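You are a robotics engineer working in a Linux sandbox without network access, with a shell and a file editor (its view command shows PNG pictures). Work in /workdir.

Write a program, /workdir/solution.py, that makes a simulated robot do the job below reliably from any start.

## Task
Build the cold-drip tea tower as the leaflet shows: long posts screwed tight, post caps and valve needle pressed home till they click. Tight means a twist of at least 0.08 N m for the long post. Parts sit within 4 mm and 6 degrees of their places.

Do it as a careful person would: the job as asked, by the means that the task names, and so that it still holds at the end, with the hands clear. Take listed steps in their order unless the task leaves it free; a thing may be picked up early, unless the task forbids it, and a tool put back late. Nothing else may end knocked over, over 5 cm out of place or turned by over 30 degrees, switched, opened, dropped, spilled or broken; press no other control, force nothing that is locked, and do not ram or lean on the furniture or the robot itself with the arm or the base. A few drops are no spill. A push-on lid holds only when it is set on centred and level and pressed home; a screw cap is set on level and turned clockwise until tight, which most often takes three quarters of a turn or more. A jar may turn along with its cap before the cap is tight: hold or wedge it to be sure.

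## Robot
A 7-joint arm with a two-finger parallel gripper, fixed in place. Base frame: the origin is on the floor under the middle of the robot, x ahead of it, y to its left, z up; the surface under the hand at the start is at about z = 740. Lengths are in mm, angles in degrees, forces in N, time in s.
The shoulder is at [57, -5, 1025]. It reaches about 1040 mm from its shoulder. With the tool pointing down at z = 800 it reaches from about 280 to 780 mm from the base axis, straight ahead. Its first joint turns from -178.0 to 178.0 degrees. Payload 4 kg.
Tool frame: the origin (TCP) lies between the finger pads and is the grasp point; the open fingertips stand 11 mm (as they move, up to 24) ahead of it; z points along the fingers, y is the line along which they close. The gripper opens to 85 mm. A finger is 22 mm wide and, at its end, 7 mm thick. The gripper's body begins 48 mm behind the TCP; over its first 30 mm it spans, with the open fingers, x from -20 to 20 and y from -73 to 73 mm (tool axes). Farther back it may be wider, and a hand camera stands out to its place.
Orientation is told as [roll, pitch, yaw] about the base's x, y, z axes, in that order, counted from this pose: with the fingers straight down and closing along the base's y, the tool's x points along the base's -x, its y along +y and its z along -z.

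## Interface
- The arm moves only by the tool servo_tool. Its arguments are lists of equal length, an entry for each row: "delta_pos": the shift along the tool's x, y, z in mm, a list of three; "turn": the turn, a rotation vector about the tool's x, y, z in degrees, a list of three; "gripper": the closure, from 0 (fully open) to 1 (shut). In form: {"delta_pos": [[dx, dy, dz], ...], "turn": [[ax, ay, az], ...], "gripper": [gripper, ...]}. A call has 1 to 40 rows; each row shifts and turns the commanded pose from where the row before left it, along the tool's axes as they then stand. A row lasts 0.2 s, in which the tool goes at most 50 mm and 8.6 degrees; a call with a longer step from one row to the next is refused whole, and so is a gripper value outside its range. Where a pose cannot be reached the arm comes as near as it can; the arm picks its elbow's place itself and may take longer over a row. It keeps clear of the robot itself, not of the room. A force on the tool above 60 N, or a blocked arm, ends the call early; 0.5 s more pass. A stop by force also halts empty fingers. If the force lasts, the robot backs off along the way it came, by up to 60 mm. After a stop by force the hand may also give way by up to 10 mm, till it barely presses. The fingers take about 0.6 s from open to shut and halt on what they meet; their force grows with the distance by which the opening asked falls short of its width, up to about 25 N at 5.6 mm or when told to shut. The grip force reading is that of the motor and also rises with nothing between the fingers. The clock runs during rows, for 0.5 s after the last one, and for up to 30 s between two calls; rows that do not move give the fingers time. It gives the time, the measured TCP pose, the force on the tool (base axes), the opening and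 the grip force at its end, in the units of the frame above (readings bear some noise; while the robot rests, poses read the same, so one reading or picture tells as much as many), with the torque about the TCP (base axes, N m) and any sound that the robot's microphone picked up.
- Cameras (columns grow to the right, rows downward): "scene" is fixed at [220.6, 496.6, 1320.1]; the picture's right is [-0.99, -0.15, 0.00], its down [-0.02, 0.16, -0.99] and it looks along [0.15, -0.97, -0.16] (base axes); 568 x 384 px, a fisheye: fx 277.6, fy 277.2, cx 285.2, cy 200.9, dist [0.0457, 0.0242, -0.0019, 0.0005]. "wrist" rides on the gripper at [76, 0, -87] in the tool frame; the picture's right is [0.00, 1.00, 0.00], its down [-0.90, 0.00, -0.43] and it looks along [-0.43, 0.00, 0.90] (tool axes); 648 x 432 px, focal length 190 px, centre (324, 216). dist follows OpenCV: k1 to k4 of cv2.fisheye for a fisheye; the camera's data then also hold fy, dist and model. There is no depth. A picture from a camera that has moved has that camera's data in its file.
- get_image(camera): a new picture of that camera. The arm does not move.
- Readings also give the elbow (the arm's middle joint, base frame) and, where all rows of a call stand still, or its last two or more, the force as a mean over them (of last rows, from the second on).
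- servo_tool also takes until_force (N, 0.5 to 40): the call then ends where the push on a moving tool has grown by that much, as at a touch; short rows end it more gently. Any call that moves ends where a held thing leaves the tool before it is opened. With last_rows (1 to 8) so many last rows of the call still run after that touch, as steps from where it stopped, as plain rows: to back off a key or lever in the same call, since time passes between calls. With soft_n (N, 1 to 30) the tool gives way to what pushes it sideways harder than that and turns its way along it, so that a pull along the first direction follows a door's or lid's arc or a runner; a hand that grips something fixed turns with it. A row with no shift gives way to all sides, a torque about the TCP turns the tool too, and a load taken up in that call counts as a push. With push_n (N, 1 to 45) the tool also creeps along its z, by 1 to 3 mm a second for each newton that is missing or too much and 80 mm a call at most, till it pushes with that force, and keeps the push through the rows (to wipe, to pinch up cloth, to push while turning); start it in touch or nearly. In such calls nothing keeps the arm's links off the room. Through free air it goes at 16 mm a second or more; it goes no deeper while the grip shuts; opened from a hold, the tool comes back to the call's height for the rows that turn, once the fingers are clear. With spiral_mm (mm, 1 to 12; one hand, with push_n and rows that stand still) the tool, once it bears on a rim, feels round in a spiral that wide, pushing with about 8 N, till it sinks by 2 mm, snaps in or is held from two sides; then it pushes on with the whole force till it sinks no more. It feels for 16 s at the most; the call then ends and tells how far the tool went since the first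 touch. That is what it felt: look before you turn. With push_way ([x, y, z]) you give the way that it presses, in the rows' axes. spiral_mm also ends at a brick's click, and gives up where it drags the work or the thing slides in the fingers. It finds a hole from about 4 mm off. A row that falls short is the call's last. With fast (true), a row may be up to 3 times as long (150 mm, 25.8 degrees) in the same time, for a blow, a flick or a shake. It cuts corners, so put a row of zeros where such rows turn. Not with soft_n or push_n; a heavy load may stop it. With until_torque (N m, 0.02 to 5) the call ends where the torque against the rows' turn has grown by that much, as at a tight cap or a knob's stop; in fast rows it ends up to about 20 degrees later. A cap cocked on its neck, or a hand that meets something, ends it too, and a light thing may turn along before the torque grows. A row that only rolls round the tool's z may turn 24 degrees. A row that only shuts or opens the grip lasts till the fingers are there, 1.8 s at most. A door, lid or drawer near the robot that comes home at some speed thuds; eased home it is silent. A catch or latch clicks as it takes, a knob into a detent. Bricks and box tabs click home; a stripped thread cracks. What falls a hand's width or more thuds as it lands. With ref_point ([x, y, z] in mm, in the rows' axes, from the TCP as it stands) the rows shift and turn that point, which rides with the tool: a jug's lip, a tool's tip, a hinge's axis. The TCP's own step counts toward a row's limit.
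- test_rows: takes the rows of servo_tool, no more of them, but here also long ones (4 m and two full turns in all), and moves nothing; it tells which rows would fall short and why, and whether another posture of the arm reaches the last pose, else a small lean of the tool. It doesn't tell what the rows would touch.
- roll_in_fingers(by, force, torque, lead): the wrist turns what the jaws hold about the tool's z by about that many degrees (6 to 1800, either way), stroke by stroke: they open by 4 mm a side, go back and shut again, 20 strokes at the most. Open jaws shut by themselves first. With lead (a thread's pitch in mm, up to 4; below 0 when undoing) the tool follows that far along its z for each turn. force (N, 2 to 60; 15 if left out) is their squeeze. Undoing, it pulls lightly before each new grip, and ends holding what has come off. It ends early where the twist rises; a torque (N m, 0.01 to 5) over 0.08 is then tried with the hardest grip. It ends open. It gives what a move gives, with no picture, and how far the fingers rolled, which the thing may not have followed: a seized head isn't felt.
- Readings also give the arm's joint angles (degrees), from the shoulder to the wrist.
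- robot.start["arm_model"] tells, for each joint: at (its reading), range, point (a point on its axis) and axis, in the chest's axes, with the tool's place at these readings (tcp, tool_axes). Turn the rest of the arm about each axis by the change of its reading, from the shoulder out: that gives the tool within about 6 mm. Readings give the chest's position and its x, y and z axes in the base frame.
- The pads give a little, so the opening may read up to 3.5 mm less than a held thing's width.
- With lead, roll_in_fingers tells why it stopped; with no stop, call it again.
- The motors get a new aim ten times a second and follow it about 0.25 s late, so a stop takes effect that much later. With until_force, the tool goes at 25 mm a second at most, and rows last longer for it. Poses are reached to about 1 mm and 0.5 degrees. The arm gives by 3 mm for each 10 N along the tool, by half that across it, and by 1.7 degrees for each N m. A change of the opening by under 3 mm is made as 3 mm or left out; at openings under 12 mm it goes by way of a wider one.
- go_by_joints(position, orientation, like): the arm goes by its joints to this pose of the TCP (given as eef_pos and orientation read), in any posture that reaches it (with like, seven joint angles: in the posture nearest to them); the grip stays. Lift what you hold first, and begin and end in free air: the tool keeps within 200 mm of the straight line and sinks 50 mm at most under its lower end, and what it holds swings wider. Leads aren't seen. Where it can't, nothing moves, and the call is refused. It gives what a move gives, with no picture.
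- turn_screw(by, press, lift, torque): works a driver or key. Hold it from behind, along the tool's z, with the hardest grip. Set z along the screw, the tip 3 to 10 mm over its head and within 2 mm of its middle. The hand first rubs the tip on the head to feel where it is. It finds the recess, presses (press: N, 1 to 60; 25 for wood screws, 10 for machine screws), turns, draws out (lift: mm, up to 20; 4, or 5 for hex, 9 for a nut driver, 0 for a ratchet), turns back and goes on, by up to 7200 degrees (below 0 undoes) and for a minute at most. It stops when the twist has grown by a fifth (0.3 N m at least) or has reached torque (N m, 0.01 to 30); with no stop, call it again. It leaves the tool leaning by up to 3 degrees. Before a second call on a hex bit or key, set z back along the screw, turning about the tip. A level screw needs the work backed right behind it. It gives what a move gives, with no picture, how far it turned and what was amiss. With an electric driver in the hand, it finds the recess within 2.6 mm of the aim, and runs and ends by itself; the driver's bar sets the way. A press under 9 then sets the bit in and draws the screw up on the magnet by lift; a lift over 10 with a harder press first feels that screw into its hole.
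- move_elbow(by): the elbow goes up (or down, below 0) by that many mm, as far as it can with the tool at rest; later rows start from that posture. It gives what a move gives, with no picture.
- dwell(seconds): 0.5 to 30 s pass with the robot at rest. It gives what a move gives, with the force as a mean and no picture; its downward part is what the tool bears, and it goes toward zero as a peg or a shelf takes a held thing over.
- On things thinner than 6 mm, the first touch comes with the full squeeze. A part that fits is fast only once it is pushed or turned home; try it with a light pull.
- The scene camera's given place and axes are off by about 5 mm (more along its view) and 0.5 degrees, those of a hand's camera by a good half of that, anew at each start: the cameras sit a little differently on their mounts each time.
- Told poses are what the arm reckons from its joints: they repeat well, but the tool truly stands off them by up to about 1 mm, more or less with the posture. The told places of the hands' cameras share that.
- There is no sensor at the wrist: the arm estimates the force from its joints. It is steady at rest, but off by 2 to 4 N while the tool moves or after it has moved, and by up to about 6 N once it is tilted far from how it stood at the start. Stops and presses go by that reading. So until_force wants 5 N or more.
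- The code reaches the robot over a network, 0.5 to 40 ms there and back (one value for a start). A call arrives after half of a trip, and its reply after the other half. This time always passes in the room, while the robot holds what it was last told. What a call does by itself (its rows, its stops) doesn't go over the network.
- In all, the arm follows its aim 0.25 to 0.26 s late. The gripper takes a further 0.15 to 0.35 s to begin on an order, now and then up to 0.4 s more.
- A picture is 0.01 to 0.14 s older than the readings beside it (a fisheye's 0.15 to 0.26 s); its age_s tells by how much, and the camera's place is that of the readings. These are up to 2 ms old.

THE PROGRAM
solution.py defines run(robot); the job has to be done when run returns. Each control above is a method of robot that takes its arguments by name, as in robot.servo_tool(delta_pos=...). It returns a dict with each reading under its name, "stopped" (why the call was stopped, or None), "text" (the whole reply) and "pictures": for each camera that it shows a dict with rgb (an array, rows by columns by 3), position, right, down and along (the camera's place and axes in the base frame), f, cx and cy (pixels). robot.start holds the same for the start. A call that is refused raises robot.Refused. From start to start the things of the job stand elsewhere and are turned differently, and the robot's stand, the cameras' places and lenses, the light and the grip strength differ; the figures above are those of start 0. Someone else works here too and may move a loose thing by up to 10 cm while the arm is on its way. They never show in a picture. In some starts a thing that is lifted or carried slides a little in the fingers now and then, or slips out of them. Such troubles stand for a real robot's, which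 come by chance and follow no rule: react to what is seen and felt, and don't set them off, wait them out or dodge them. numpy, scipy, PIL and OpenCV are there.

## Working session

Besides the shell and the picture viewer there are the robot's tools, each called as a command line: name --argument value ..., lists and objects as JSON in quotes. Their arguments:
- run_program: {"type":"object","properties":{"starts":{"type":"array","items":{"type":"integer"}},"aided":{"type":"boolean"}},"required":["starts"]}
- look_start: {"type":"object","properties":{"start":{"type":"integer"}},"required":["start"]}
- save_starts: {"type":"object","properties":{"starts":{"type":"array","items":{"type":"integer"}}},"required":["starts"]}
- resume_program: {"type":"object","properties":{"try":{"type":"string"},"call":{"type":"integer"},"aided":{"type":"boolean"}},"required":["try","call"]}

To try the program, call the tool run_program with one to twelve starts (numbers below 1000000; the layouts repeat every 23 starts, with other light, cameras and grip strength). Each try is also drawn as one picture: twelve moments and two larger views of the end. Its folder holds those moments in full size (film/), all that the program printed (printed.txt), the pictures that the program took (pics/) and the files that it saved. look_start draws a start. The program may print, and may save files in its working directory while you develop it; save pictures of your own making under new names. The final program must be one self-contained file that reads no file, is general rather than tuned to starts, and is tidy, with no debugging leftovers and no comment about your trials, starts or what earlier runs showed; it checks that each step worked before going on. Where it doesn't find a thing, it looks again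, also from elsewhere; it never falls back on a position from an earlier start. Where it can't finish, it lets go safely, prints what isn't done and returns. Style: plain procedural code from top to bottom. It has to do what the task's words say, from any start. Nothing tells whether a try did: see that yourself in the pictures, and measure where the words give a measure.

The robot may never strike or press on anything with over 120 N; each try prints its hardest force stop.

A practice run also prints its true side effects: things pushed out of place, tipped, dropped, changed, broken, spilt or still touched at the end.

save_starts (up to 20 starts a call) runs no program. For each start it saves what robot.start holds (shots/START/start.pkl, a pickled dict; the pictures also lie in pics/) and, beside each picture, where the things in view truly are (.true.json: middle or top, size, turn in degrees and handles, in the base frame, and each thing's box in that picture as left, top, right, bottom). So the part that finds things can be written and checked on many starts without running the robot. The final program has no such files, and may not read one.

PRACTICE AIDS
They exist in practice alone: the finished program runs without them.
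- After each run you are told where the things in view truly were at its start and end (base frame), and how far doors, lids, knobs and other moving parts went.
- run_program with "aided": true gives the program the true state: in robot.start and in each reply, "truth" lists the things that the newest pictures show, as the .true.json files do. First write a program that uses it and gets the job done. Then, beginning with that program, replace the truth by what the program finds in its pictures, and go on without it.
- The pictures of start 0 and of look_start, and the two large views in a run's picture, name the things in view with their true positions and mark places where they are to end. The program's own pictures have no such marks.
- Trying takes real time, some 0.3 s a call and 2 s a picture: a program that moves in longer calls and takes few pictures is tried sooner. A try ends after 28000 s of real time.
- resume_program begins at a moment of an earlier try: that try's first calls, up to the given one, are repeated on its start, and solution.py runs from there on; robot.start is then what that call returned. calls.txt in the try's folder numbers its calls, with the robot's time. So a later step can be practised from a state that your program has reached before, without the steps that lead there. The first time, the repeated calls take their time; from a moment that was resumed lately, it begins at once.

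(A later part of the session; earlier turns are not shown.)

View /workdir/runs/077_start257/film.png

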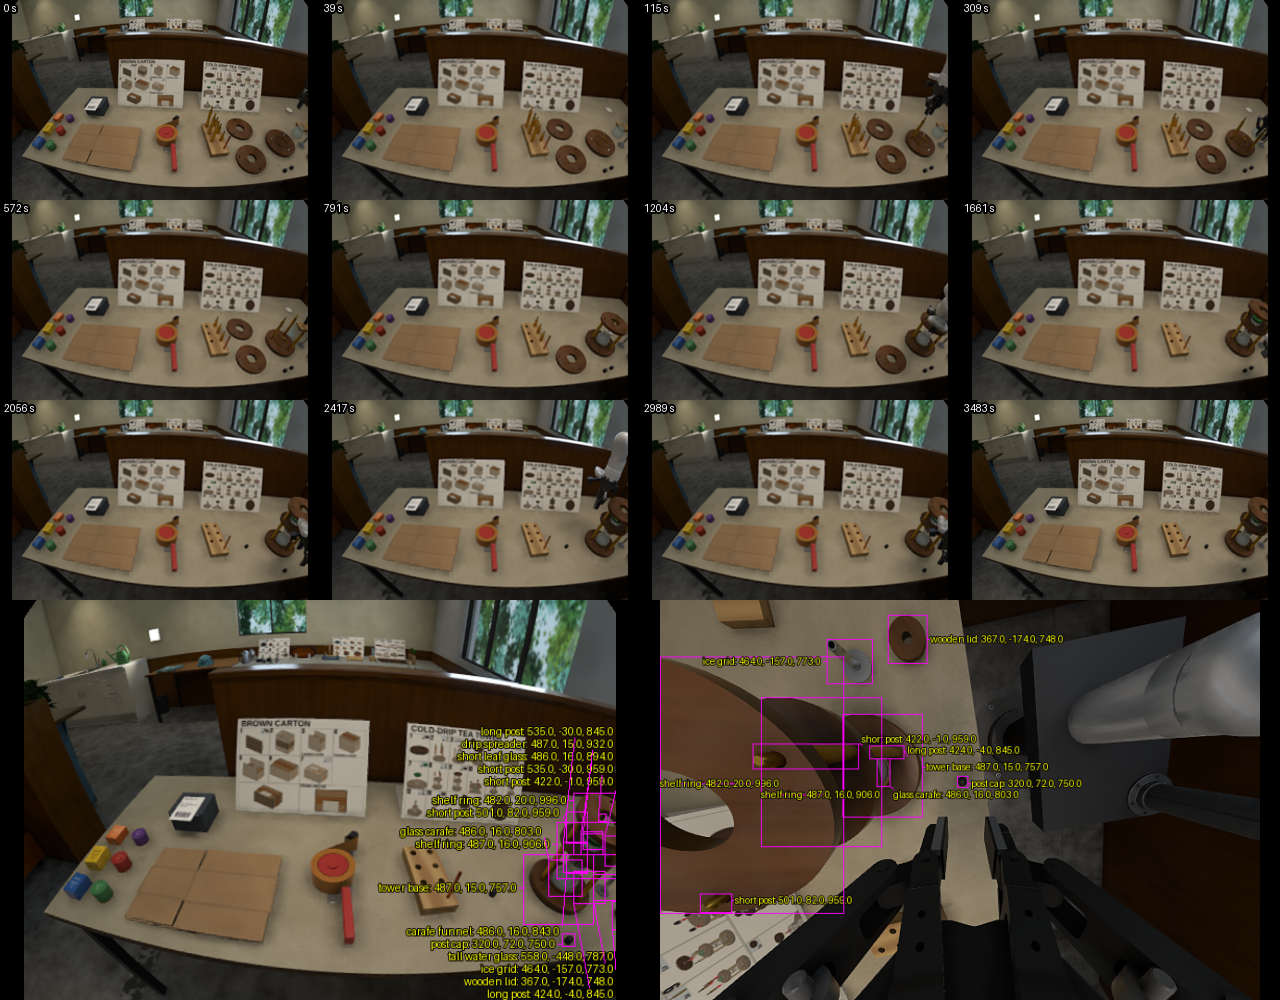

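```bash
cd /workdir; cat runs/077_start257/log.txt | cut -c1-200 | sed -n 330,440p
```

```text
[796]   width 53.1
[796]   in hand [ 0.48  0.    0.17 -0.   -0.   -0.  ]
[800]   held [-0.38  0.13 -0.09 -0.16 -0.01 -0.23] 0.87 free [-0.49  0.14 -0.12 -0.17  0.   -0.11] 0.88
[804]     at 28 [-0.02 -0.46  0.23 -0.05  0.03  0.2 ]
[807]     short 0.12 [-0.45 -0.61] [-0.6, -1.7, 0.6] [0.29, 0.11, -0.09]
[811]   tower [ 0.2   0.24  0.4  -0.09 -0.11  0.01] 0.7
[811]   tower [-0.07 -0.02  0.28  0.05 -0.02 -0.02] 0.58
[811]   seated [0.37 0.58] 0.9 off seat [-0.21 -0.26]
[811] STEP 13 cap
[811] PUSH [326.49  19.14 740.     0.    -0.  ] 40 45 [  5.71 237.39 770.02  91.79 -19.99  -0.62]
[818] PUSHED from cap [326.  19. 750.] 0
[837]   guess cap [357.  17. 750.] 0 1.0
[837] found again [('cap', array([357.,  17., 750.]), 0, -169, 1.0)]
[837] ASIDE cap [357.04  17.18 740.    -0.    -0.  ] [474. 244. 740.   0.   0.] 0.0 room 3.69
[837]   way [357.04  17.18 740.    -0.    -0.  ] merit -5.31 open 37 tilt 20.0 terms [  3.91 295.56 769.78 122.16 -16.93 -10.65]
[839]     STOP stopped in row 12: the force on the tool passed its limit at 60 N (the readings are from after the stop); the commanded pose is now the measured one
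[839] PRINT Trouble: the arm was stopped: stopped in row 12: the force on the tool passed its limit at 60 N (the readings are from after the stop); the commanded pose is now the measured one
[839] ASIDE cap [357.04  17.18 740.    -0.    -0.  ] [474. 244. 740.   0.   0.] 0.0 room 3.69
[839]   way [357.04  17.18 740.    -0.    -0.  ] merit -5.31 open 37 tilt 20.0 terms [  3.91 295.56 769.78 122.16 -16.93 -10.65]
[842]   hover [ 0.15 -0.11 -0.  ]
[848]   elbow [-17.32  37.29   2.59] [-16.33  37.53   2.53] [15.4, 34.6, -11.3, 142.3, 92.4, 25.7, 10.1] [15.4, 34.5, -11.3, 142.3, 92.4, 25.7, 10.1]
[849]   close [0.08 0.07 0.  ] 0.9 off [-0.17 -0.73  0.46  0.54 -0.08 -0.05]
[850]   width 18.9
[850]   in hand [ 0.25 -0.    0.01  0.   -0.1  -0.  ]
[855]   held [-0.15 -0.01 -0.08  0.   -0.06 -0.  ] 0.97 free [-0.18  0.   -0.13 -0.   -1.62  0.  ] 1.0
[859]     at 6.0 [ 0.2   0.4   0.49  0.02  0.32 -0.04]
[861]     short -0.01 [-0.03 -0.56] [-1.0, -0.6, -1.9] [0.06, -0.13, 0.12]
[866]   elbow [-95.06  97.78  32.05] [-42.01  49.75   7.11] [2.5, 33.2, -53.5, 96.9, 29.5, 65.0, 107.6] [18.2, 25.7, -27.0, 97.5, 13.5, 59.9, 122.3]
[882]   guess cap [474. 244. 750.] 0 1.0
[882] found again [('cap', array([474., 244., 750.]), 0, -42, 0.99)]
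[882]   way [316.96  70.29 740.     0.    -0.  ] merit 15.18 open 37 tilt 10.0 terms [ 15.46 268.04 769.04  24.54  -4.15   9.1 ]
[885]   hover [-0.2  -0.34 -0.  ]
[892]   close [-0.13  0.08 -0.  ] 0.93 off [-0.05  0.8   0.17  0.12 -0.11 -0.35]
[893]   width 18.9
[893]   in hand [-0.05  0.    0.27  0.   -0.1  -0.  ]
[897]   held [-0.11 -0.02 -0.1   0.   -0.   -0.  ] 0.84 free [-0.01 -0.02 -0.25  0.   -0.07 -0.  ] 0.88
[897]   tower [-1.22  3.82  0.39  0.02 -0.31 -0.02] 0.43
[900]     at 13 [-0.31 -0.29  0.5   0.02 -0.1  -0.  ]
[901]     short 10.4 [-0.26 -0.29] [-2.9, -1.2, -0.9] [0.23, -0.35, -0.02]
[904]   held [-0.05  0.02 -0.02  0.   -0.03  0.  ] 0.91 free [-0.04  0.04 -0.05 -0.   -0.47  0.  ] 0.91
[904]   tower [-0.08  0.31  0.12 -0.04 -0.28  0.07] 0.44
[907]     at 13 [-0.21  0.36  0.12  0.01 -0.07 -0.07]
[908]     short 10.72 [ 0.44 -0.25] [-5.9, -2.2, 0.9] [0.22, -0.86, 0.05]
[911]   held [-0.04  0.02 -0.01 -0.01 -0.02  0.  ] 0.91 free [-0.04  0.04 -0.04 -0.01 -0.47  0.  ] 0.91
[911]   tower [-0.07  0.03 -0.16 -0.04 -0.32  0.17] 0.45
[914]     at 13 [-0.07  0.21  0.22  0.03 -0.24  0.06]
[915]     short 10.52 [-0.02  0.1 ] [-0.6, -1.6, 0.2] [0.35, -0.09, -0.06]
[918]   held [-0.02  0.02  0.03 -0.01 -0.04  0.  ] 0.89 free [-0.07  0.05  0.04 -0.02 -0.75  0.  ] 0.9
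[918]   tower [ 0.    0.05 -0.52 -0.04 -0.32  0.16] 0.46
[921]     at 13 [-0.34  0.61  0.    0.49 -0.03 -0.09]
[922]     short 10.3 [-0.64  0.41] [-1.2, -1.2, 1.8] [0.18, -0.27, 0.08]
[925]   held [ 0.03  0.    0.04 -0.   -0.01  0.  ] 0.87 free [-0.01  0.03  0.07 -0.01 -0.12  0.  ] 0.85
[925]   tower [-0.03  0.11  0.22 -0.05 -0.3   0.2 ] 0.44
[928]     at 13 [ 0.5  -0.17  0.15  0.   -0.09  0.2 ]
[929]     short 10.36 [-0.15 -0.58] [-2.1, -3.0, 1.6] [0.45, -0.3, 0.06]
[932]   held [-0.02  0.03 -0.01 -0.01 -0.01  0.  ] 0.94 free [-0.01  0.06 -0.04 -0.01 -0.17  0.  ] 0.95
[932]   tower [ 0.05  0.15 -0.04 -0.07 -0.3   0.21] 0.45
[935]     at 13 [ 0.1  -0.15  0.06 -0.02  0.02 -0.01]
[936]     short 10.36 [0.4  0.05] [-1.8, 0.2, -0.9] [0.15, -0.25, 0.01]
[938] PRINT Trouble: the cap does not go into its seat
[939]   held [-0.06  0.   -0.01 -0.01 -0.05 -0.  ] 0.92 free [-0.09  0.03 -0.02 -0.02 -0.93 -0.  ] 0.92
[945]   held [-0.02 -0.07  0.06 -0.   -0.07 -0.  ] 1.0 free [-0.09 -0.06  0.13  0.   -0.82 -0.  ] 1.0
[949]     at 6.0 [ 0.18  0.03 -0.9   0.04 -0.06 -0.2 ]
[950]     short 0.0 [ 0.28 -0.57] [-3.3, -0.7, 0.1] [0.17, -0.51, 0.15]
[970]   guess cap [317.  70. 750.] 0 1.0
[970] found again [('cap', array([318.,  70., 750.]), 0, 164, 1.0)]
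[970]   way [317.53  70.01 740.    -0.     0.  ] merit 14.38 open 37 tilt 10.0 terms [ 15.5  268.03 769.04  49.5   -7.6    6.49]
[973]   hover [-0.39  0.01 -0.  ]
[980]   close [ 0.4  -0.11 -0.  ] 0.81 off [-0.12  0.05  0.56  0.3  -0.25 -0.27]
[981]   width 18.9
[981]   in hand [ 0.05  0.    0.44  0.   -0.3  -0.  ]
[985]   elbow [-39.97  90.08  17.58] [-16.1   44.32   3.53] [-11.4, 28.1, -45.6, 78.0, 27.8, 87.3, 54.5] [2.0, 23.5, -22.2, 78.6, 17.5, 83.6, 63.4]
[986]   held [-0.16  0.03 -0.1  -0.01 -0.05  0.  ] 0.93 free [-0.11  0.01 -0.23 -0.01 -1.16 -0.  ] 0.91
[986]   tower [ 0.26 -0.29 -0.22 -0.11 -0.09  0.5 ] 0.5
[990]     at 13 [-0.31 -0.48  0.01 -0.25 -0.    0.4 ]
[991]     short 10.61 [-0.01  0.02] [-1.5, -2.8, -1.1] [0.26, -0.11, 0.07]
[994]   held [-0.04  0.03  0.02 -0.01 -0.05  0.  ] 0.89 free [-0.11  0.    0.04 -0.01 -1.06 -0.  ] 0.89
[994]   tower [ 0.05  0.29  0.03 -0.19 -0.1   0.16] 0.53
[997]     at 13 [-0.21  0.19 -0.13 -0.   -0.11 -0.15]
[998]     short 10.57 [-0.21  0.29] [-2.5, -0.1, 0.9] [0.12, -0.31, 0.05]
[1001]   held [-0.04 -0.01  0.02 -0.01 -0.05 -0.  ] 0.9 free [-0.09 -0.01  0.07 -0.   -0.91 -0.  ] 0.89
[1001]   tower [-0.01 -0.4  -0.11 -0.13 -0.06  0.81] 0.51
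[1005]     at 13 [ 0.53  0.32 -0.45 -0.05 -0.12  0.14]
[1006]     short 10.55 [0.03 0.32] [-2.4, -1.1, 0.3] [0.24, -0.48, 0.06]
[1009]   held [-0.05  0.01 -0.   -0.01 -0.05  0.  ] 0.84 free [-0.08  0.01 -0.01 -0.   -0.81  0.  ] 0.85
[1009]   tower [ 0.05  0.17 -0.23 -0.02 -0.09  0.89] 0.51
[1013]     at 13 [ 0.41  0.29 -0.15 -0.1  -0.13  0.26]
[1014]     short 10.25 [-0.04  0.49] [-1.5, -0.5, 0.6] [0.18, -0.41, -0.02]
[1017]   held [ 0.03  0.02  0.05 -0.   -0.02  0.  ] 0.77 free [-0.04  0.05  0.16 -0.   -0.54  0.  ] 0.76
[1017]   tower [ 0.   -0.15  0.33 -0.14 -0.08  0.64] 0.55
[1020]     at 13 [-0.23  0.22 -1.2  -0.12 -0.04  0.1 ]
[1021]     short 10.4 [-0.43  0.12] [-1.5, -1.8, 0.6] [0.45, -0.36, 0.06]
[1024]   held [-0.04  0.    0.   -0.01 -0.03  0.  ] 0.82 free [-0.08 -0.03 -0.   -0.01 -0.74 -0.  ] 0.83
[1024]   tower [-0.    0.16 -0.04 -0.12 -0.06  0.35] 0.54
[1027]     at 13 [ 0.09 -0.31 -0.02  0.14 -0.04 -0.06]
[1028]     short 10.28 [ 0.2  -0.31] [-1.7, -0.6, 0.9] [0.01, -0.29, 0.04]
[1030] PRINT Trouble: the cap does not go into its seat
[1031]   held [-0.02 -0.03  0.01 -0.01 -0.02 -0.  ] 0.84 free [-0.04 -0.04  0.03 -0.01 -0.27 -0.  ] 0.82
[1037]   held [-0.06 -0.04 -0.02  0.   -0.03 -0.  ] 0.97 free [-0.03 -0.07 -0.06  0.   -0.22 -0.  ] 1.0
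[1041]     at 6.0 [-0.21  0.14 -1.31 -0.05 -0.02  0.1 ]
[1043]     short -0.0 [0.66 0.19] [-1.5, -3.1, -0.9] [0.63, -0.23, -0.13]
[1063]   guess cap [319.  71. 750.] 0 1.0
[1063] found again [('cap', array([319.,  71., 750.]), 0, 175, 1.0)]
[1063]   way [318.77  70.56 740.    -0.     0.  ] merit 13.24 open 37 tilt 10.0 terms [ 15.5  269.6  769.04  39.5   -6.36   7.72]
[1066]   hover [-0.04 -0.01 -0.  ]
[1073]   close [-0.32  0.1  -0.  ] 0.93 off [-0.5   0.16  0.71  0.17  0.18 -0.1 ]
[1074]   width 18.2
[1074]   in hand [-0.24 -0.    0.4  -0.   -0.1   0.  ]
[1078]   held [-0.31  0.   -0.22 -0.   -0.07  0.  ] 1.0 free [-0.18  0.02 -0.46 -0.   -1.86  0.  ] 1.0
[1078]   tower [-0.5  -0.33 -1.45 -0.04 -0.14  0.39] 0.22
[1086] tower found [487.85  15.44 740.     0.     0.   -10.34] [487.06  16.56 740.    -0.     0.   -12.84]
```

```bash
cd /workdir; cat src/g_work.py
```

```text
# ---------------------------------------------------------------- taking a part

def grip_on(part, way):
    return part.pose @ standing(0, 0, 0, way.spin) @ np.linalg.inv(way.hold)


def take_hold(part, way):
    """Comes down over the part, looking twice, and shuts the fingers on it."""
    def give_up(reason):
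        set_opening(way.opening)
        move(shifted(grip_on(part, way), [0, 0, way.rise]), 10.0)
        forget(part)
        raise Trouble(reason)

    travel(shifted(grip_on(part, way), [0, 0, way.rise]), way.opening)
    view = look()
    before = part.pose  # dev
    pose = spotted(view, part, 4)
    gone = [thing for thing in gone_from(view, part.pose[:3, 3]) if thing is not part] + [part] * (pose is None)
    if gone:
        note('gone', [thing.name for thing in gone])
        for thing in gone:
            forget(thing)
        raise Trouble(f'the {gone[0].name} is not where it was')
    part.pose = pose
    note('  hover', (pose - before)[:3, 3])
    move(shifted(grip_on(part, way), [0, 0, way.rise - 8]))
    if not follow_far(line_to(grip_on(part, way), 5.0), until_force=9):
        if (state.tool - grip_on(part, way))[2, 3] > 2.5:
            give_up('the fingers met something')
        move_by([0, 0, 0.8])
        part.pose = pose = shifted(pose, [0, 0, (state.tool - grip_on(part, way))[2, 3]])
    on_side = 10 < lean_of(pose) < 170
    spread = [1.5, 1.5, 0, 0, 0, 1.5 if on_side or part.name == 'ring' else 0]
    view = look()
    pose, share = fit([view], part.name, pose, spread, pose_of(state.tool[:3, 3]) if on_side else None, covers_of(part))
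    note('  close', (pose - part.pose)[:3, 3], share, 'off', step_between(state.tool, grip_on(part, way), state.tool))
    if not shows(share, 0.22):
        give_up(f'the {part.name} is not where it was')
    part.pose = pose
    if abs(state.tool - grip_on(part, way))[:3, 3].max() > 0.7:
        move_by((grip_on(part, way) - state.tool)[:3, 3])
    tips = carried(state.tool, [[x, 0, finger_reach(0)] for x in (-11, 11)])[:, 2].min()
    if GRIPS[part.name][1] < 10 and tips < TABLE + 4.5:  # a thin rod holds only if the fingertips touch the table
        feel_to(shifted(state.tool, [0, 0, TABLE - 1.5 - tips]), 5, 0.5)
        note('  felt', tips - TABLE, state.reply['eef_pos'], state.reply['wrist_force'], bool(state.reply['stopped']))
    set_opening(0)
    note('  width', state.opening)
    if not -4 < state.opening - GRIPS[part.name][1] < (6 if part.name == 'cap' else 2):
        give_up('the fingers missed the ' + part.name)
    found = np.linalg.inv(state.tool) @ part.pose @ standing(0, 0, 0, way.spin)
    pads = pose_of([0, 0, finger_reach(state.opening)])
    step = step_between(way.hold, found, pads) * [1, 0, 1, 0, 1, 0]  # the pads centre the part and set it straight
    state.held = part
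    state.in_hand = state.as_taken = nudged(way.hold, step, pads)
    note('  in hand', step)


def measure_in_hand(view, jammed=False):
    """Finds how the held part sits between the pads; it may have slid down, swung, or been pushed up in a jam."""
    name, expected = state.held.name, held_pose()
    downward = turn_by([0, np.degrees(np.arctan2(-state.tool[2, 0], -state.tool[2, 2])), 0])
    pads = state.tool @ pose_of([0, 0, finger_reach(state.opening) - 4], downward)
    ring, was_fallen = name == 'ring', lean_of(state.held.pose) > 15

    def doubt(steps):
        aside, slide = np.linalg.norm(steps[..., :2], axis=-1), steps[..., 2]
        swing = np.minimum(abs(steps[..., 4]) * (0.008 if jammed or was_fallen else 0.03), 0.12 + 0.004 * abs(slide))
        return 0.012 * aside + 0.001 * abs(slide) + 0.03 * np.maximum(-slide - 1, 0) * (not jammed) + swing

    starts = []
    for slide in np.arange(-6 if jammed else 0, min(31, height_of(name) - (0 if was_fallen else GRIPS[name][0])), 6):
        steps = grid_steps({0: span(2, 1), 2: span(3, 0.5) + slide, 4: span(15, 0.75)})
        middle = pose_of(slide * pads[:3, 2])
        moves = moves_in(pads, steps)
        scores = outline_scores([view], name, middle @ expected, moves @ np.linalg.inv(middle)) - doubt(steps)
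        starts.append((scores.max(), moves[scores.argmax()] @ expected))
    firm = [0.4, 1.3, 0.4, 0.3, 0.3, 0.7] if ring else [0.4, 0.3, 0.4, 0.15, 0.3, 0]
    loose = [0.8, 1.4, 10, 0.7, 2, 4] if ring else [0.8, 0.4, 10, 0.2, 2, 0]
    fits = [fit([view], name, expected, firm, pads, windows=(2, 1.5, 1, 1))]
    fits += [fit([view], name, expected, loose, pads, windows=(1.5, 1, 1), first=start)
             for _, start in sorted(starts, key=lambda pair: -pair[0])[:4]]
    merits = [share - doubt(step_between(expected, pose, pads)) - 0.05 * (k > 0)
              for k, (pose, share) in enumerate(fits)]
    pose, share = fits[int(np.argmax(merits))]
    k = 1 + int(np.argmax(merits[1:]))  # dev
    note('  held', step_between(expected, fits[0][0], pads), fits[0][1], 'free', step_between(expected, fits[k][0], pads), fits[k][1])
    if np.argmax(merits): note('    SLID')  # dev
    state.in_hand = np.linalg.inv(state.tool) @ pose
    return share


# ---------------------------------------------------------------- setting a part in its seat

# The aims that are tried in turn, as shifts along and across the fingers and as turns; they spread after setbacks.
ASIDES = [(0, 0, 0), (0, 0, 0), (1.2, 0, 0), (-1.2, 0, 0), (0, 1, 0), (0, -1, 0), (0, 0, 1), (0, 0, -1)]


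def tower():
    return [thing for thing in state.things if thing.built]


def shift_tower(step, frame):
    for part in tower():
        part.pose = nudged(part.pose, step, frame)


def measure_tower(view, parts, height, spread=1.5, windows=(3, 2, 1.5, 1, 1)):
    """Corrects the tower's place and turn, as seen at the height, by some of its parts. Tells whether they showed."""
    frame = pose_of([*state.base.pose[:2, 3], height])
    bodies, spreads = [(part.name, part.pose) for part in parts], np.array([spread, spread, 0.8, 0.2, 0.2, 0.5])
    step, share = fit_together([view], bodies, spreads, frame, covers_near(frame[:3, 3]), windows)
    note('  tower', step, share)
    if shows(share, 0.4):
        shift_tower(step * [1, 1, 0, 0, 0, 1], frame)
    return shows(share, 0.4)


def find_tower():
    """Looks for the base anew; what is built on it has gone along with it, and the posts tell its turn."""
    base = state.base
    for pictures in (lambda: look_round(base.pose[:3, 3]), sweep):
        views = pictures()
        for found in find_parts(views, {'base': 1}, area_round(base.pose[:3, 3], 260), least=0.3):
            note('tower found', P6(found.pose), P6(base.pose))
            shift_tower(np.r_[(found.pose - base.pose)[:2, 3], 0, 0, 0, 0], np.eye(4))
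            marks = [('base marks', base.pose)] + [(part.name, part.pose) for part in tower() if part.name in POSTS]
            frame = pose_of(base.pose[:3, 3])
            turns = grid_steps({5: span(60, 1.5)})
            scores = [sum(outline_scores(views, name, nudged(pose, turn, frame), np.eye(4)[None])[0]
                          for name, pose in marks) for turn in turns]
            shift_tower(turns[np.argmax(scores)], frame)
            note('tower turned', P6(base.pose))
            return
    raise Trouble('the base is not in sight')


def planned_seat(step):
    x, y = (0, 0) if step.place is None else POST_PLACES[step.place]
    base = state.base.pose
    return standing(*carried(base, [x, y, step.height]), yaw_of(base))


def bearer_of(step):
    bearers = [part for part in tower() if part.name == step.bearer]
    return min(bearers, key=lambda part: np.linalg.norm((part.pose - planned_seat(step))[:3, 3]))


def seat_of(step):
    """Where the step's part is to end; a glass that bears it has some play."""
    seat, bearer = planned_seat(step), bearer_of(step)
    if bearer.name in GLASSES:
        seat[:2, 3] = bearer.pose[:2, 3]
    return seat


def measure_glass(view, glass):
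    """Finds where a built glass stands within its play; it keeps near its known place unless another fits better."""
    covers, on_axis = covers_of(glass), standing(*state.base.pose[:2, 3], glass.pose[2, 3])
    other, _ = search([view], glass.name, on_axis, {0: span(2.5, 0.5), 1: span(2.5, 0.5)}, covers=covers)
    near, far = (fit([view], glass.name, start, [0.4, 0.4, 0, 0, 0, 0], covers=covers, windows=(1.5, 1, 1))
                 for start in (glass.pose, other))
    pose, share = far if far[1] > near[1] + 0.05 else near
    note('  bearer', (near[0] - glass.pose)[:2, 3], near[1], (far[0] - glass.pose)[:2, 3], far[1], 'FAR' * (pose is far[0]))
    if share > 0.35:
        glass.pose = pose


def measure_seat(view, step):
    """Measures the tower near the seat, then a ring's posts or a bearing glass alone. Tells whether it showed."""
    rim = seat_of(step)[:3, 3] + step.depth * UP
    parts = sorted(tower(), key=lambda part: distance_to(part, rim[None])[0])
    if not measure_tower(view, parts[:6] + [part for part in parts[6:] if part.name in ('base', 'ring')], rim[2]):
        return False
    bearer = bearer_of(step)
    if step.name == 'ring':
        measure_tower(view, [part for part in parts if part.name == step.bearer], rim[2], 0.6, (1.5, 1, 1))
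    elif bearer.name in GLASSES:
        measure_glass(view, bearer)
    return True


def sight_seat(step, part, hold):
    """Measures a seat that the held part will hide: with the empty hand, from the pose in which it will come back."""
    for _ in range(3):
        _, spin = plan_leave(step.name, seat_of(step), hold, step.over, obstacles_but(part))
        travel(seat_of(step) @ standing(0, 0, step.over, spin) @ np.linalg.inv(hold))
        if measure_seat(look(), step):
            return
        find_tower()
    raise Trouble('the tower cannot be measured')


def tool_for(seat, above=0.0):
    return shifted(seat, [0, 0, above]) @ np.linalg.inv(state.in_hand)


def turn_at(seat, over, short):
    """The held part's turn about its axis that leaves the hand most room at the seat, or else a little short of it."""
    for above in np.arange(0, short + 0.1, 2.5):
        merit, spin = plan_leave(state.held.name, shifted(seat, above * UP), state.in_hand, over, obstacles_but(),
                                 margin=-1.5)
        if merit > -np.inf:
            return standing(0, 0, 0, spin)
    raise Trouble(f'the hand has no room to set the {state.held.name} down')


def lower(seat, depth):
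    """Lowers the held part under a force guard, slowly where it passes the rim at the depth over its seat.

    The aim is corrected on the way, by ever less, since each reading has its scatter. Tells how far short it stopped.
    """
    stages = (depth + 11, 4, 1), (depth + 7, 4, 0.5), (depth + 3, 4, 0.33), (depth - 4, 1, 0), (5, 2.5, 0), (-32, 1, 0)
    for above, step, gain in stages:
        foot = pose_of(held_pose()[:3, 3])
        way = step_between(held_pose(), shifted(seat, above * UP), foot) * [gain, gain, 1, gain, gain, gain]
        if way[2] < -1 and feel_to(nudged(state.tool, way, foot), 6, step):
            break
        if gain == 0.33: note('    at', above, step_between(tool_for(seat, above), state.tool, pose_of(held_pose()[:3, 3])))  # dev
    short = held_pose()[2, 3] - seat[2, 3]
    note('    short', short, (held_pose() - seat)[:2, 3], state.reply['wrist_force'], state.reply['torque'])
    if short < -4:  # the part sits higher in the fingers than it seemed, maybe just as it was taken
        state.in_hand = np.linalg.inv(state.tool) @ shifted(held_pose(), -short * UP)
        if abs((state.tool @ state.as_taken - seat)[2, 3]) < 2:
            return 0.0
    return short


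def line_up(step, turn, jammed):
    """Looks and moves till the held part hangs upright over its seat. Gives its turn about its axis."""
    for _ in range(5):
        view, before = look(), state.in_hand
        if not shows(measure_in_hand(view, jammed), 0.2):
            raise Trouble(f'the {step.name} does not sit well in the fingers')
        found = step.hidden or measure_seat(view, step)
        if not found:
            find_tower()
        if not found or abs(step_between(before, state.in_hand, before)).max() > 2:
            turn = turn_at(seat_of(step), step.over, step.left)
        goal = tool_for(seat_of(step) @ turn, step.over)
        off = abs(step_between(state.tool, goal, state.tool))
        if off[3:].max() > 20 or off[:3].max() > 25:
            travel(goal)
        elif off[3:].max() > 0.55 or off[:3].max() > 4:
            move(goal)
        if found and off[3:].max() < 1.5 and off[:3].max() < 4:
            return turn
    raise Trouble(f'the {step.name} cannot be lined up')


def set_in(step):
    """Brings the held part over its seat and lowers it in; where it meets the rim, it looks again and aims anew."""
    turn = turn_at(seat_of(step), step.over, step.left)
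    travel(tool_for(seat_of(step) @ turn, step.over))
    for attempt, (x, y, yaw) in enumerate(ASIDES[:8 if step.name == 'ring' else 6]):
        turn = line_up(step, turn, attempt > 0)
        aside = turn_by([0, 0, yaw_of(state.tool) + 45 * state.setbacks]) @ [x, y, 0] * (1 + state.setbacks % 3 / 2)
        aim = shifted(seat_of(step) @ turn @ standing(0, 0, 0, yaw), aside)
        hanging = state.reply['wrist_force'][2]
        if -4 < lower(aim, step.depth) < (7 if step.left else 2) or state.fast:
            return
        move_by([0, 0, 4], 2.0)
        if state.reply['wrist_force'][2] < hanging - 7.5:  # it sticks, so it is in; a harder pull would lift the tower
            return move_by([0, 0, -4], 2.0)
        move_by([0, 0, seat_of(step)[2, 3] + step.over - held_pose()[2, 3]], 10.0)
    raise Trouble(f'the {step.name} does not go into its seat')


def centre_in_seat(step):
    """Draws the held part to the tower's axis, since its play and that of the glass under it would add up."""
    off = (planned_seat(step) - held_pose())[:3, 3] * [1, 1, 0]
    if np.linalg.norm(off) > 1:
        move_by(off, 0.5)
        note('  centred', off, (planned_seat(step) - held_pose())[:2, 3], state.reply['wrist_force'])


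def draw_back(part):
    rise = rise_over(part.name, part.pose, np.linalg.inv(state.tool) @ part.pose)
    move_by([0, 0, 10], 5.0)
    move_by([0, 0, rise - 10])


def set_down(spot):
    """Puts the held part on the table or into the hole that it came from."""
    depth = 3 + (RACK_TOP - RACK_FLOOR) * (state.held.name in RACKED and lean_of(spot) < 15)
    spot = spot @ turn_at(spot, depth + 16, 10)
    travel(tool_for(spot, depth + 16))
    measure_in_hand(look(), True)
    for x, y, _ in ASIDES[1:6] if depth > 3 else ASIDES[:1]:
        move(tool_for(spot, depth + 16), 5.0)
        short = lower(shifted(spot, [x, y, 0]), depth)
        if short < 12:
            break
    part = release()
    draw_back(part)
    part.pose = shifted(spot, (part.pose - spot)[:3, 3] * [1, 1, 0])
    if abs(short) > 3.5 or part.name == 'cap' or min(abs(lean_of(spot) - tilt) for tilt in (0, *RESTS[part.name])) > 1:
        forget(part)


def screw_tight():
    """Turns the held post till the twist tells that it is tight, and lets go of it."""
    part, state.held = state.held, None
    for _ in range(4):
        reply = take(state.robot.roll_in_fingers(by=1500, force=30, torque=0.15, lead=1.0))
        note('  roll', reply['eef_pos'], reply['stopped'], reply['text'].split('\n')[-4:])
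        state.closure = 1 - state.opening / 85
        state.fast |= 'torque asked' in (reply['stopped'] or '')
        if state.fast:
            break
    draw_back(part)


def press(way, force):
    """Pushes down by the way or up to the force, then takes the load off again."""
    feel_to(shifted(state.tool, [0, 0, -way]), force, 0.7)
    note('  pressed', state.reply['eef_pos'], state.reply['wrist_force'], state.fast)
    for _ in range(3):
        if state.reply['wrist_force'][2] > 7:
            move_by([0, 0, 0.2 * state.reply['wrist_force'][2]], 3.0)
    note('  eased', state.reply['eef_pos'], state.reply['wrist_force'], state.fast)


def press_with_fingertips(part, force):
    top = carried(part.pose, [0, 0, height_of(part.name)])
    set_opening(0)
    goal = pose_of(top + (finger_reach(0) + 12) * UP, facing(top, arm_terms(state.tool)[3]))
    travel(goal)
    if feel_to(shifted(state.tool, [0, 0, -22])):
        press(20, force)
    move_by([0, 0, 25], 8.0)


def check_seated(part, step):
    """Looks whether the part sits in its seat, in doubt from all sides; if so, it counts as built."""
    left = part.pose = standing(*part.pose[:2, 3], seat_of(step)[2, 3], yaw_of(part.pose))
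    spread = [0.8, 0.8, 0, 0, 0, float(part.name == 'ring')]
    for least in (0.45, 0.35):
        views = [look()] if least > 0.4 else look_round(middle_of(part.name, left))
        for view in views:
            measure_seat(view, step)
        starts = left, shifted(left, (seat_of(step) - left)[:3, 3])
        pose, share = best_of(fit(views, part.name, start, spread, covers=covers_of(part), windows=(2, 1.5, 1, 1))
                              for start in starts)
        note('  seated', (pose - left)[:2, 3], share, 'off seat', (pose - seat_of(step))[:2, 3])
        if shows(share, least) and np.linalg.norm((pose - seat_of(step))[:2, 3]) < 3.8:
            part.pose, part.built = seat_of(step) if part.name in SNUG else pose, True
            return
    forget(part)
    raise Trouble(f'the {part.name} does not sit in its seat')
```

```bash
cd /workdir; cat src/h_run.py
```

```text
# ---------------------------------------------------------------- the job

def step_of(name, bearer, height, depth, over=0, left=0, place=None):
    """A step of the leaflet. The part's foot ends at the height over the table and passes its seat's rim
    at the depth over that; over is how high it comes in, and left what remains to be screwed or pressed."""
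    return SimpleNamespace(name=name, bearer=bearer, height=height, depth=depth, over=over or depth + 16, left=left,
                           place=place, hidden=name in ('ring', 'spreader', 'lid', *SPOUTED))


STEPS = [
    *(step_of('long post', 'base', 24, 11, left=3, place=k) for k in range(3)),
    step_of('carafe', 'base', 24, 5),
    step_of('funnel', 'carafe', 95, 7),
    step_of('ring', 'long post', 158, 28),
    step_of('leaf glass', 'ring', 118.3, 45, over=75),
    step_of('filter', 'leaf glass', 133, 57),
    step_of('spreader', 'leaf glass', 183.3, 7, over=38),
    *(step_of('short post', 'long post', 173, 13, place=k) for k in range(3)),
    step_of('ring', 'short post', 239, 25),
    *(step_of('cap', 'short post', 254, 10, left=5, place=k) for k in range(3)),
    step_of('water glass', 'ring', 216, 29, over=66),
    step_of('needle', 'water glass', 219, 11, over=103, left=5),
    step_of('ice grid', 'water glass', 258, 79),
    step_of('lid', 'water glass', 303, 22, over=45),
]


def lift_off(part, way):
    note('  way', AX(part.pose), 'merit', way.merit, 'open', way.opening, 'tilt', lean_of(DOWN4 @ way.hold), 'terms', arm_terms(grip_on(part, way)))
    take_hold(part, way)
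    move_by([0, 0, 12], 6.0)
    move_by([0, 0, way.rise - 12])
    if part.name in RACKED:
        measure_in_hand(look())


def free_spots(part, tilt):
    """Poses for the part at a tilt on open stretches of the table within easy reach, the best first."""
    near, far, right, _ = state.area
    places = plane(np.arange(near + 40, far, 20.0), np.arange(right + 90, 480, 20.0), TABLE + 10).reshape(-1, 3)
    own = [*middle_of(part.name, part.pose)[:2], TABLE + 10]
    places = np.r_[places, [own]]
    radius = np.linalg.norm((places - SHOULDER)[:, :2], axis=1)
    handy = (radius > 300) & (radius < 690) & (np.linalg.norm((places - state.base.pose[:3, 3])[:, :2], axis=1) > 170)
    places, radius, spots = places[handy], radius[handy], []
    for turn in range(0, 360, 30) if tilt else [0]:
        headings = np.radians(bearing(places.T) + turn)
        along = np.linspace(-0.5, 0.5, 5)[:, None, None] * height_of(part.name) * np.sin(np.radians(tilt))
        axes = places + along * np.c_[np.cos(headings), np.sin(headings), 0 * headings]
        gaps = [distance_to(thing, axes + z * UP) for thing in obstacles_but(part, state.fixtures[0]) for z in (0, 130)]
        gap = np.min(gaps + [axes[..., 0] - near], (0, 1)) - radius_of(part.name)
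        merit = np.where(gap > 14, np.minimum(gap, 90) - 0.08 * abs(radius - 480) - 0.1 * abs(turn - 180), -np.inf)
        merit += 100 * (places == own).all(1) * (tilt == 0)
        for least in [300] * (5 if tilt else 14) + [570] * 4:  # a hand that leans steeply needs a spot far out
            k = np.where(radius > least, merit, -np.inf).argmax()
            if radius[k] > least and merit[k] > -np.inf:
                heading = np.degrees(headings[k]) if tilt else yaw_of(part.pose)
                spots.append((merit[k], resting(part.name, *places[k, :2], tilt, heading)))
                merit[np.linalg.norm(places - places[k], axis=1) < 55] = -np.inf
    return [spot for _, spot in sorted(spots, key=lambda pair: -pair[0])]


def halts_of(part):
    """The tilts at which a part may be put down on its way. A disc that is left steeply on its edge tips upright."""
    if part.name in DISCS:
        return 0, 72
    if part.name in RACKED + SPOUTED and lean_of(part.pose) > 45:
        return [tilt for tilt in RESTS[part.name] if 0 < tilt < 110]
    return [tilt for tilt in RESTS[part.name] if tilt < 110]


def leads_on(name, spot, step, later):
    """Tells whether a part that is left at the spot can go on to its seat, or at least be stood up."""
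    upright = resting(name, *middle_of(name, spot)[:2], 0, 0)
    onward = plan_carry(name, upright if name in DISCS else spot, planned_seat(step), step.over, later)
    if not onward and lean_of(spot) > 45 and name in ('filter', 'ice grid', 'carafe', 'cap'):
        onward = plan_carry(name, spot, upright, 20, later)
    return bool(onward and onward.room > 8)


def put_aside(part, tilts, suits=lambda spot: True):
    """Moves a part to an open spot that suits, at the first of the tilts that can be reached. Tells whether it did."""
    takes, options = {}, []
    for tilt in tilts:
        for spot in free_spots(part, tilt):
            elsewhere = abs(spot - part.pose).max() > 5
            way = elsewhere and plan_carry(part.name, part.pose, spot, 20, obstacles_but(part), takes)
            if way and suits(spot):
                options.append((way, spot))
                if way.merit > 6 or len(options) > 4:
                    break
        if options:
            way, spot = max(options, key=lambda option: option[0].merit)
            note('ASIDE', part.name, AX(part.pose), AX(spot), lean_of(spot), 'room', way.room)
            lift_off(part, way)
            set_down(spot)
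            return True
    return False


def put_ready(part, step, later):
    """Moves a part to where it can go on to its seat when the later things stand. Tells whether it did."""
    return put_aside(part, halts_of(part), lambda spot: leads_on(part.name, spot, step, later))


def bring_into_open(part):
    return put_aside(part, [min(RESTS[part.name], key=lambda tilt: abs(tilt - lean_of(part.pose)))])


def make_room_round(part):
    """Moves away the nearest loose neighbour of a part. Tells whether it did."""
    points = carried(part.pose, shape_points(part.name))
    loose = [thing for thing in state.things
             if not thing.built and thing is not part and distance_to(thing, points).min() < 70]
    return any(bring_into_open(thing) for thing in sorted(loose, key=lambda thing: distance_to(thing, points).min()))


def push_free(part):
    """Pushes a part over the table till the fingers can get round it, a rod along its axis. Tells whether it did."""
    things, body = obstacles_but(part), carried(part.pose, shape_points(part.name))
    middle, rod = middle_of(part.name, part.pose), part.name in RACKED
    if lean_of(part.pose) < 80 if rod else body[:, 2].min() > TABLE + 3:
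        return False
    for way, sense in itertools.product(range(40, 200, 30), range(0, 360, 180 if rod else 15)):
        axes = turn_by([0, 0, heading_of(part.pose) + sense])
        shifts, goal = np.outer(np.linspace(0, way, 10), axes[:, 0]), shifted(part.pose, way * axes[:, 0])
        on_table = state.area[0] + 30 < (body + shifts[-1])[:, 0].min()
        if not on_table or min(distance_to(thing, body + shifts[:, None]).min() for thing in things) < -4:
            continue
        along, across, _ = ((body - middle) @ axes).T
        behind, pushes = along[abs(across) < 25].min() - 20, []
        for tilt, aside, turn in itertools.product((0, 20, -20, 35, -35), (0, 4, -4, 7, -7, 10, -10), (90, -90)):
            x, y, _ = middle + axes @ [behind, aside, 0]
            rotation = axes @ turn_by([0, 0, turn]) @ DOWN @ turn_by([0, tilt, 0])
            start = pose_of([x, y, TABLE + 3 + 0.2 * abs(tilt)], rotation) @ pose_of(-finger_reach(0) * UP)
            tools = np.array([shifted(start, shift + z * UP) for shift in shifts for z in (0, 50, 110)])
            arm = arm_for(tools)
            if arm.spare.min() > 0 and abs(arm.joints[:, 6]).max() < 150:
                pushes.append(tools)
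        start = next((tools[0] for tools in pushes if room(tools[:3], hand_points(0), [part]).min() > 1.5
                      and room(tools, hand_points(0), things).min() > 1.5), None)
        if start is not None and plan_carry(part.name, goal, goal, 20, things):
            note('PUSH', AX(part.pose), way, sense, arm_terms(start))
            travel(shifted(start, 110 * UP), 0)
            if not feel_to(start, 9, 4.0):
                feel_to(shifted(start, shifts[-1]), 9, 3.0)
            move_by(-4 * axes[:, 0] + 110 * UP, 10.0)
            forget(part)
            return True
    return False


def clear_the_way():
    """Moves aside the loose parts that could not be taken to their seats when their turn comes."""
    ahead = STEPS[state.done:]
    for k, step in enumerate(ahead):
        if step.place in (None, 2) and step.name not in RACKED:
            for part in [thing for thing in state.things if thing.name == step.name and not thing.built]:
                later = [thing for thing in obstacles_but(part)
                         if thing.name not in KIT or thing.built or thing.name in [s.name for s in ahead[k:]]]
                later += [SimpleNamespace(name=s.name, pose=planned_seat(s)) for s in ahead[:k]]
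                way = plan_carry(part.name, part.pose, planned_seat(step), step.over, later)
                if (not way or way.room < 5) and put_ready(part, step, later) and missing():
                    return


def on_tower(part):
    return np.linalg.norm((middle_of(part.name, part.pose) - state.base.pose[:3, 3])[:2]) < 115


def fetch(step):
    """Picks up the handiest part for the step, or the one that has fallen on the tower.

    A part that lies awkwardly is first put down in a better way.
    """
    parts, options = [part for part in state.things if part.name == step.name and not part.built], []
    parts = list(filter(on_tower, parts)) or parts
    for part in sorted(parts, key=lambda part: lean_of(part.pose)):
        way = plan_carry(part.name, part.pose, seat_of(step), step.over, obstacles_but(part))
        if way:
            options.append((part, way))
            if way.merit > 12:
                break
    if options:
        part, way = max(options, key=lambda option: option[1].merit)
        if step.hidden:
            sight_seat(step, part, way.hold)
        lift_off(part, way)
    elif not any(put_ready(part, step, obstacles_but(part)) or bring_into_open(part) or push_free(part)
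                 or make_room_round(part) for part in parts):
        for part in parts:
            forget(part)
        raise Trouble(f'the {step.name} is out of reach')


def put_back():
    """Sets the held part down where it was taken, or else on a free spot."""
    part = state.held
    measure_in_hand(look(), True)
    spots = [spot for tilt in halts_of(part) for spot in free_spots(part, tilt)]
    for above, spot in itertools.product((0, 10), [part.pose] * (not on_tower(part)) + spots):
        merit, _ = plan_leave(part.name, shifted(spot, above * UP), state.in_hand, 30, obstacles_but(), margin=-1.5)
        if merit > -np.inf:
            return set_down(spot)
    raise Trouble(f'there is no place to put the {part.name} down')


def screw_in(part, step):
    """Screws the post tight; for that it has to be held by its shaft and from straight above."""
    if state.held and (lean_of(state.tool) < 178 or state.opening < 12):
        draw_back(release())
    part.pose = shifted(seat_of(step), [0, 0, step.left])
    if not state.held:
        way = plan_take(part.name, part.pose, hold_of(part.name, 0), obstacles_but(part))
        if way.merit == -np.inf:
            raise Trouble('the hand has no room to turn the post')
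        take_hold(part, way)
    screw_tight()


def press_home(part):
    """Presses the cap or needle till it is heard to click, if need be with the fingertips."""
    if state.held:
        press(16, 32)
        draw_back(release())
    for force in (36, 40):
        if not state.fast:
            press_with_fingertips(part, force)


def in_seat(step):
    """The step's part, if it has come to stand in its seat already; one that is fast cannot be anywhere else."""
    seat = seat_of(step)
    if state.fast and step.name in missing():
        state.things.append(SimpleNamespace(name=step.name, pose=seat, built=False))
    for part in [part for part in state.things if part.name == step.name and not part.built and on_tower(part)]:
        x, y, z = (part.pose - seat)[:3, 3]
        if state.fast or np.hypot(x, y) < 2.5 and -2.5 < z < 2.5 + step.left and lean_of(part.pose) < 2:
            return part
    return None


def get_part(step):
    """Takes the step's part in hand, unless it is in its seat already: a pull at a fast one would lift the tower."""
    if state.held and state.fast:
        draw_back(release())
    elif state.held:
        put_back()
    for _ in range(4):
        if missing() and not state.fast:
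            find_again(step.name, seat_of(step))
        if in_seat(step):
            return in_seat(step)
        clear_the_way()
        if not missing():
            fetch(step)
        if state.held:
            return state.held
    raise Trouble(f'the {step.name} cannot be taken')


def do_step(step):
    part = get_part(step)
    if state.held:
        set_in(step)
    if step.name == 'long post' and not state.fast:
        screw_in(part, step)
    elif step.left:
        press_home(part)
    elif state.held:
        if step.name not in SNUG:
            centre_in_seat(step)
        draw_back(release())
    if step.left and not state.fast:
        forget(part)
        raise Trouble(f'the {step.name} does not get fast')
    check_seated(part, step)


def build(robot):
    """Does the steps in their order; after a setback the step is begun anew."""
    while state.done < len(STEPS):
        if not state.setbacks: checkpoint(); note('STEP', state.done, STEPS[state.done].name)  # dev
        try:
            do_step(STEPS[state.done])
            begin_step(state.done + 1)
        except (Trouble, robot.Refused) as trouble:
            print('Trouble:', trouble)
            if state.setbacks == len(LIKED_TURNS) - 1 or str(trouble).startswith('not found'):
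                raise
            state.setbacks += 1


def stand_clear(robot):
    """Sets down whatever is still held, if need be right below, and lifts the hand clear of the work."""
    def lower_and_release():
        feel_to(shifted(state.tool, [0, 0, TABLE - state.tool[2, 3]]), 6, 5.0)
        draw_back(release())

    def lift_hand():
        terms = arm_terms(state.tool)
        move(tools_from(raised(terms, max(terms[2] + 30, 1000)))[0])

    for action in (lower_and_release, lift_hand) if state.fast else (put_back, lower_and_release, lift_hand):
        try:
            if state.held or action is lift_hand:
                action()
        except (Trouble, robot.Refused) as trouble:
            print('Trouble:', trouble)


def run(robot):
    begin(robot)
    try:
        if not restore():  # dev
            straighten_arm()
            survey()
        build(robot)
    except Exception as trouble:
        note(__import__('traceback').format_exc())
        print('Stopped:', trouble)
        print('Not done:', ', '.join(step.name for step in STEPS[state.done:]))
    stand_clear(robot)
```

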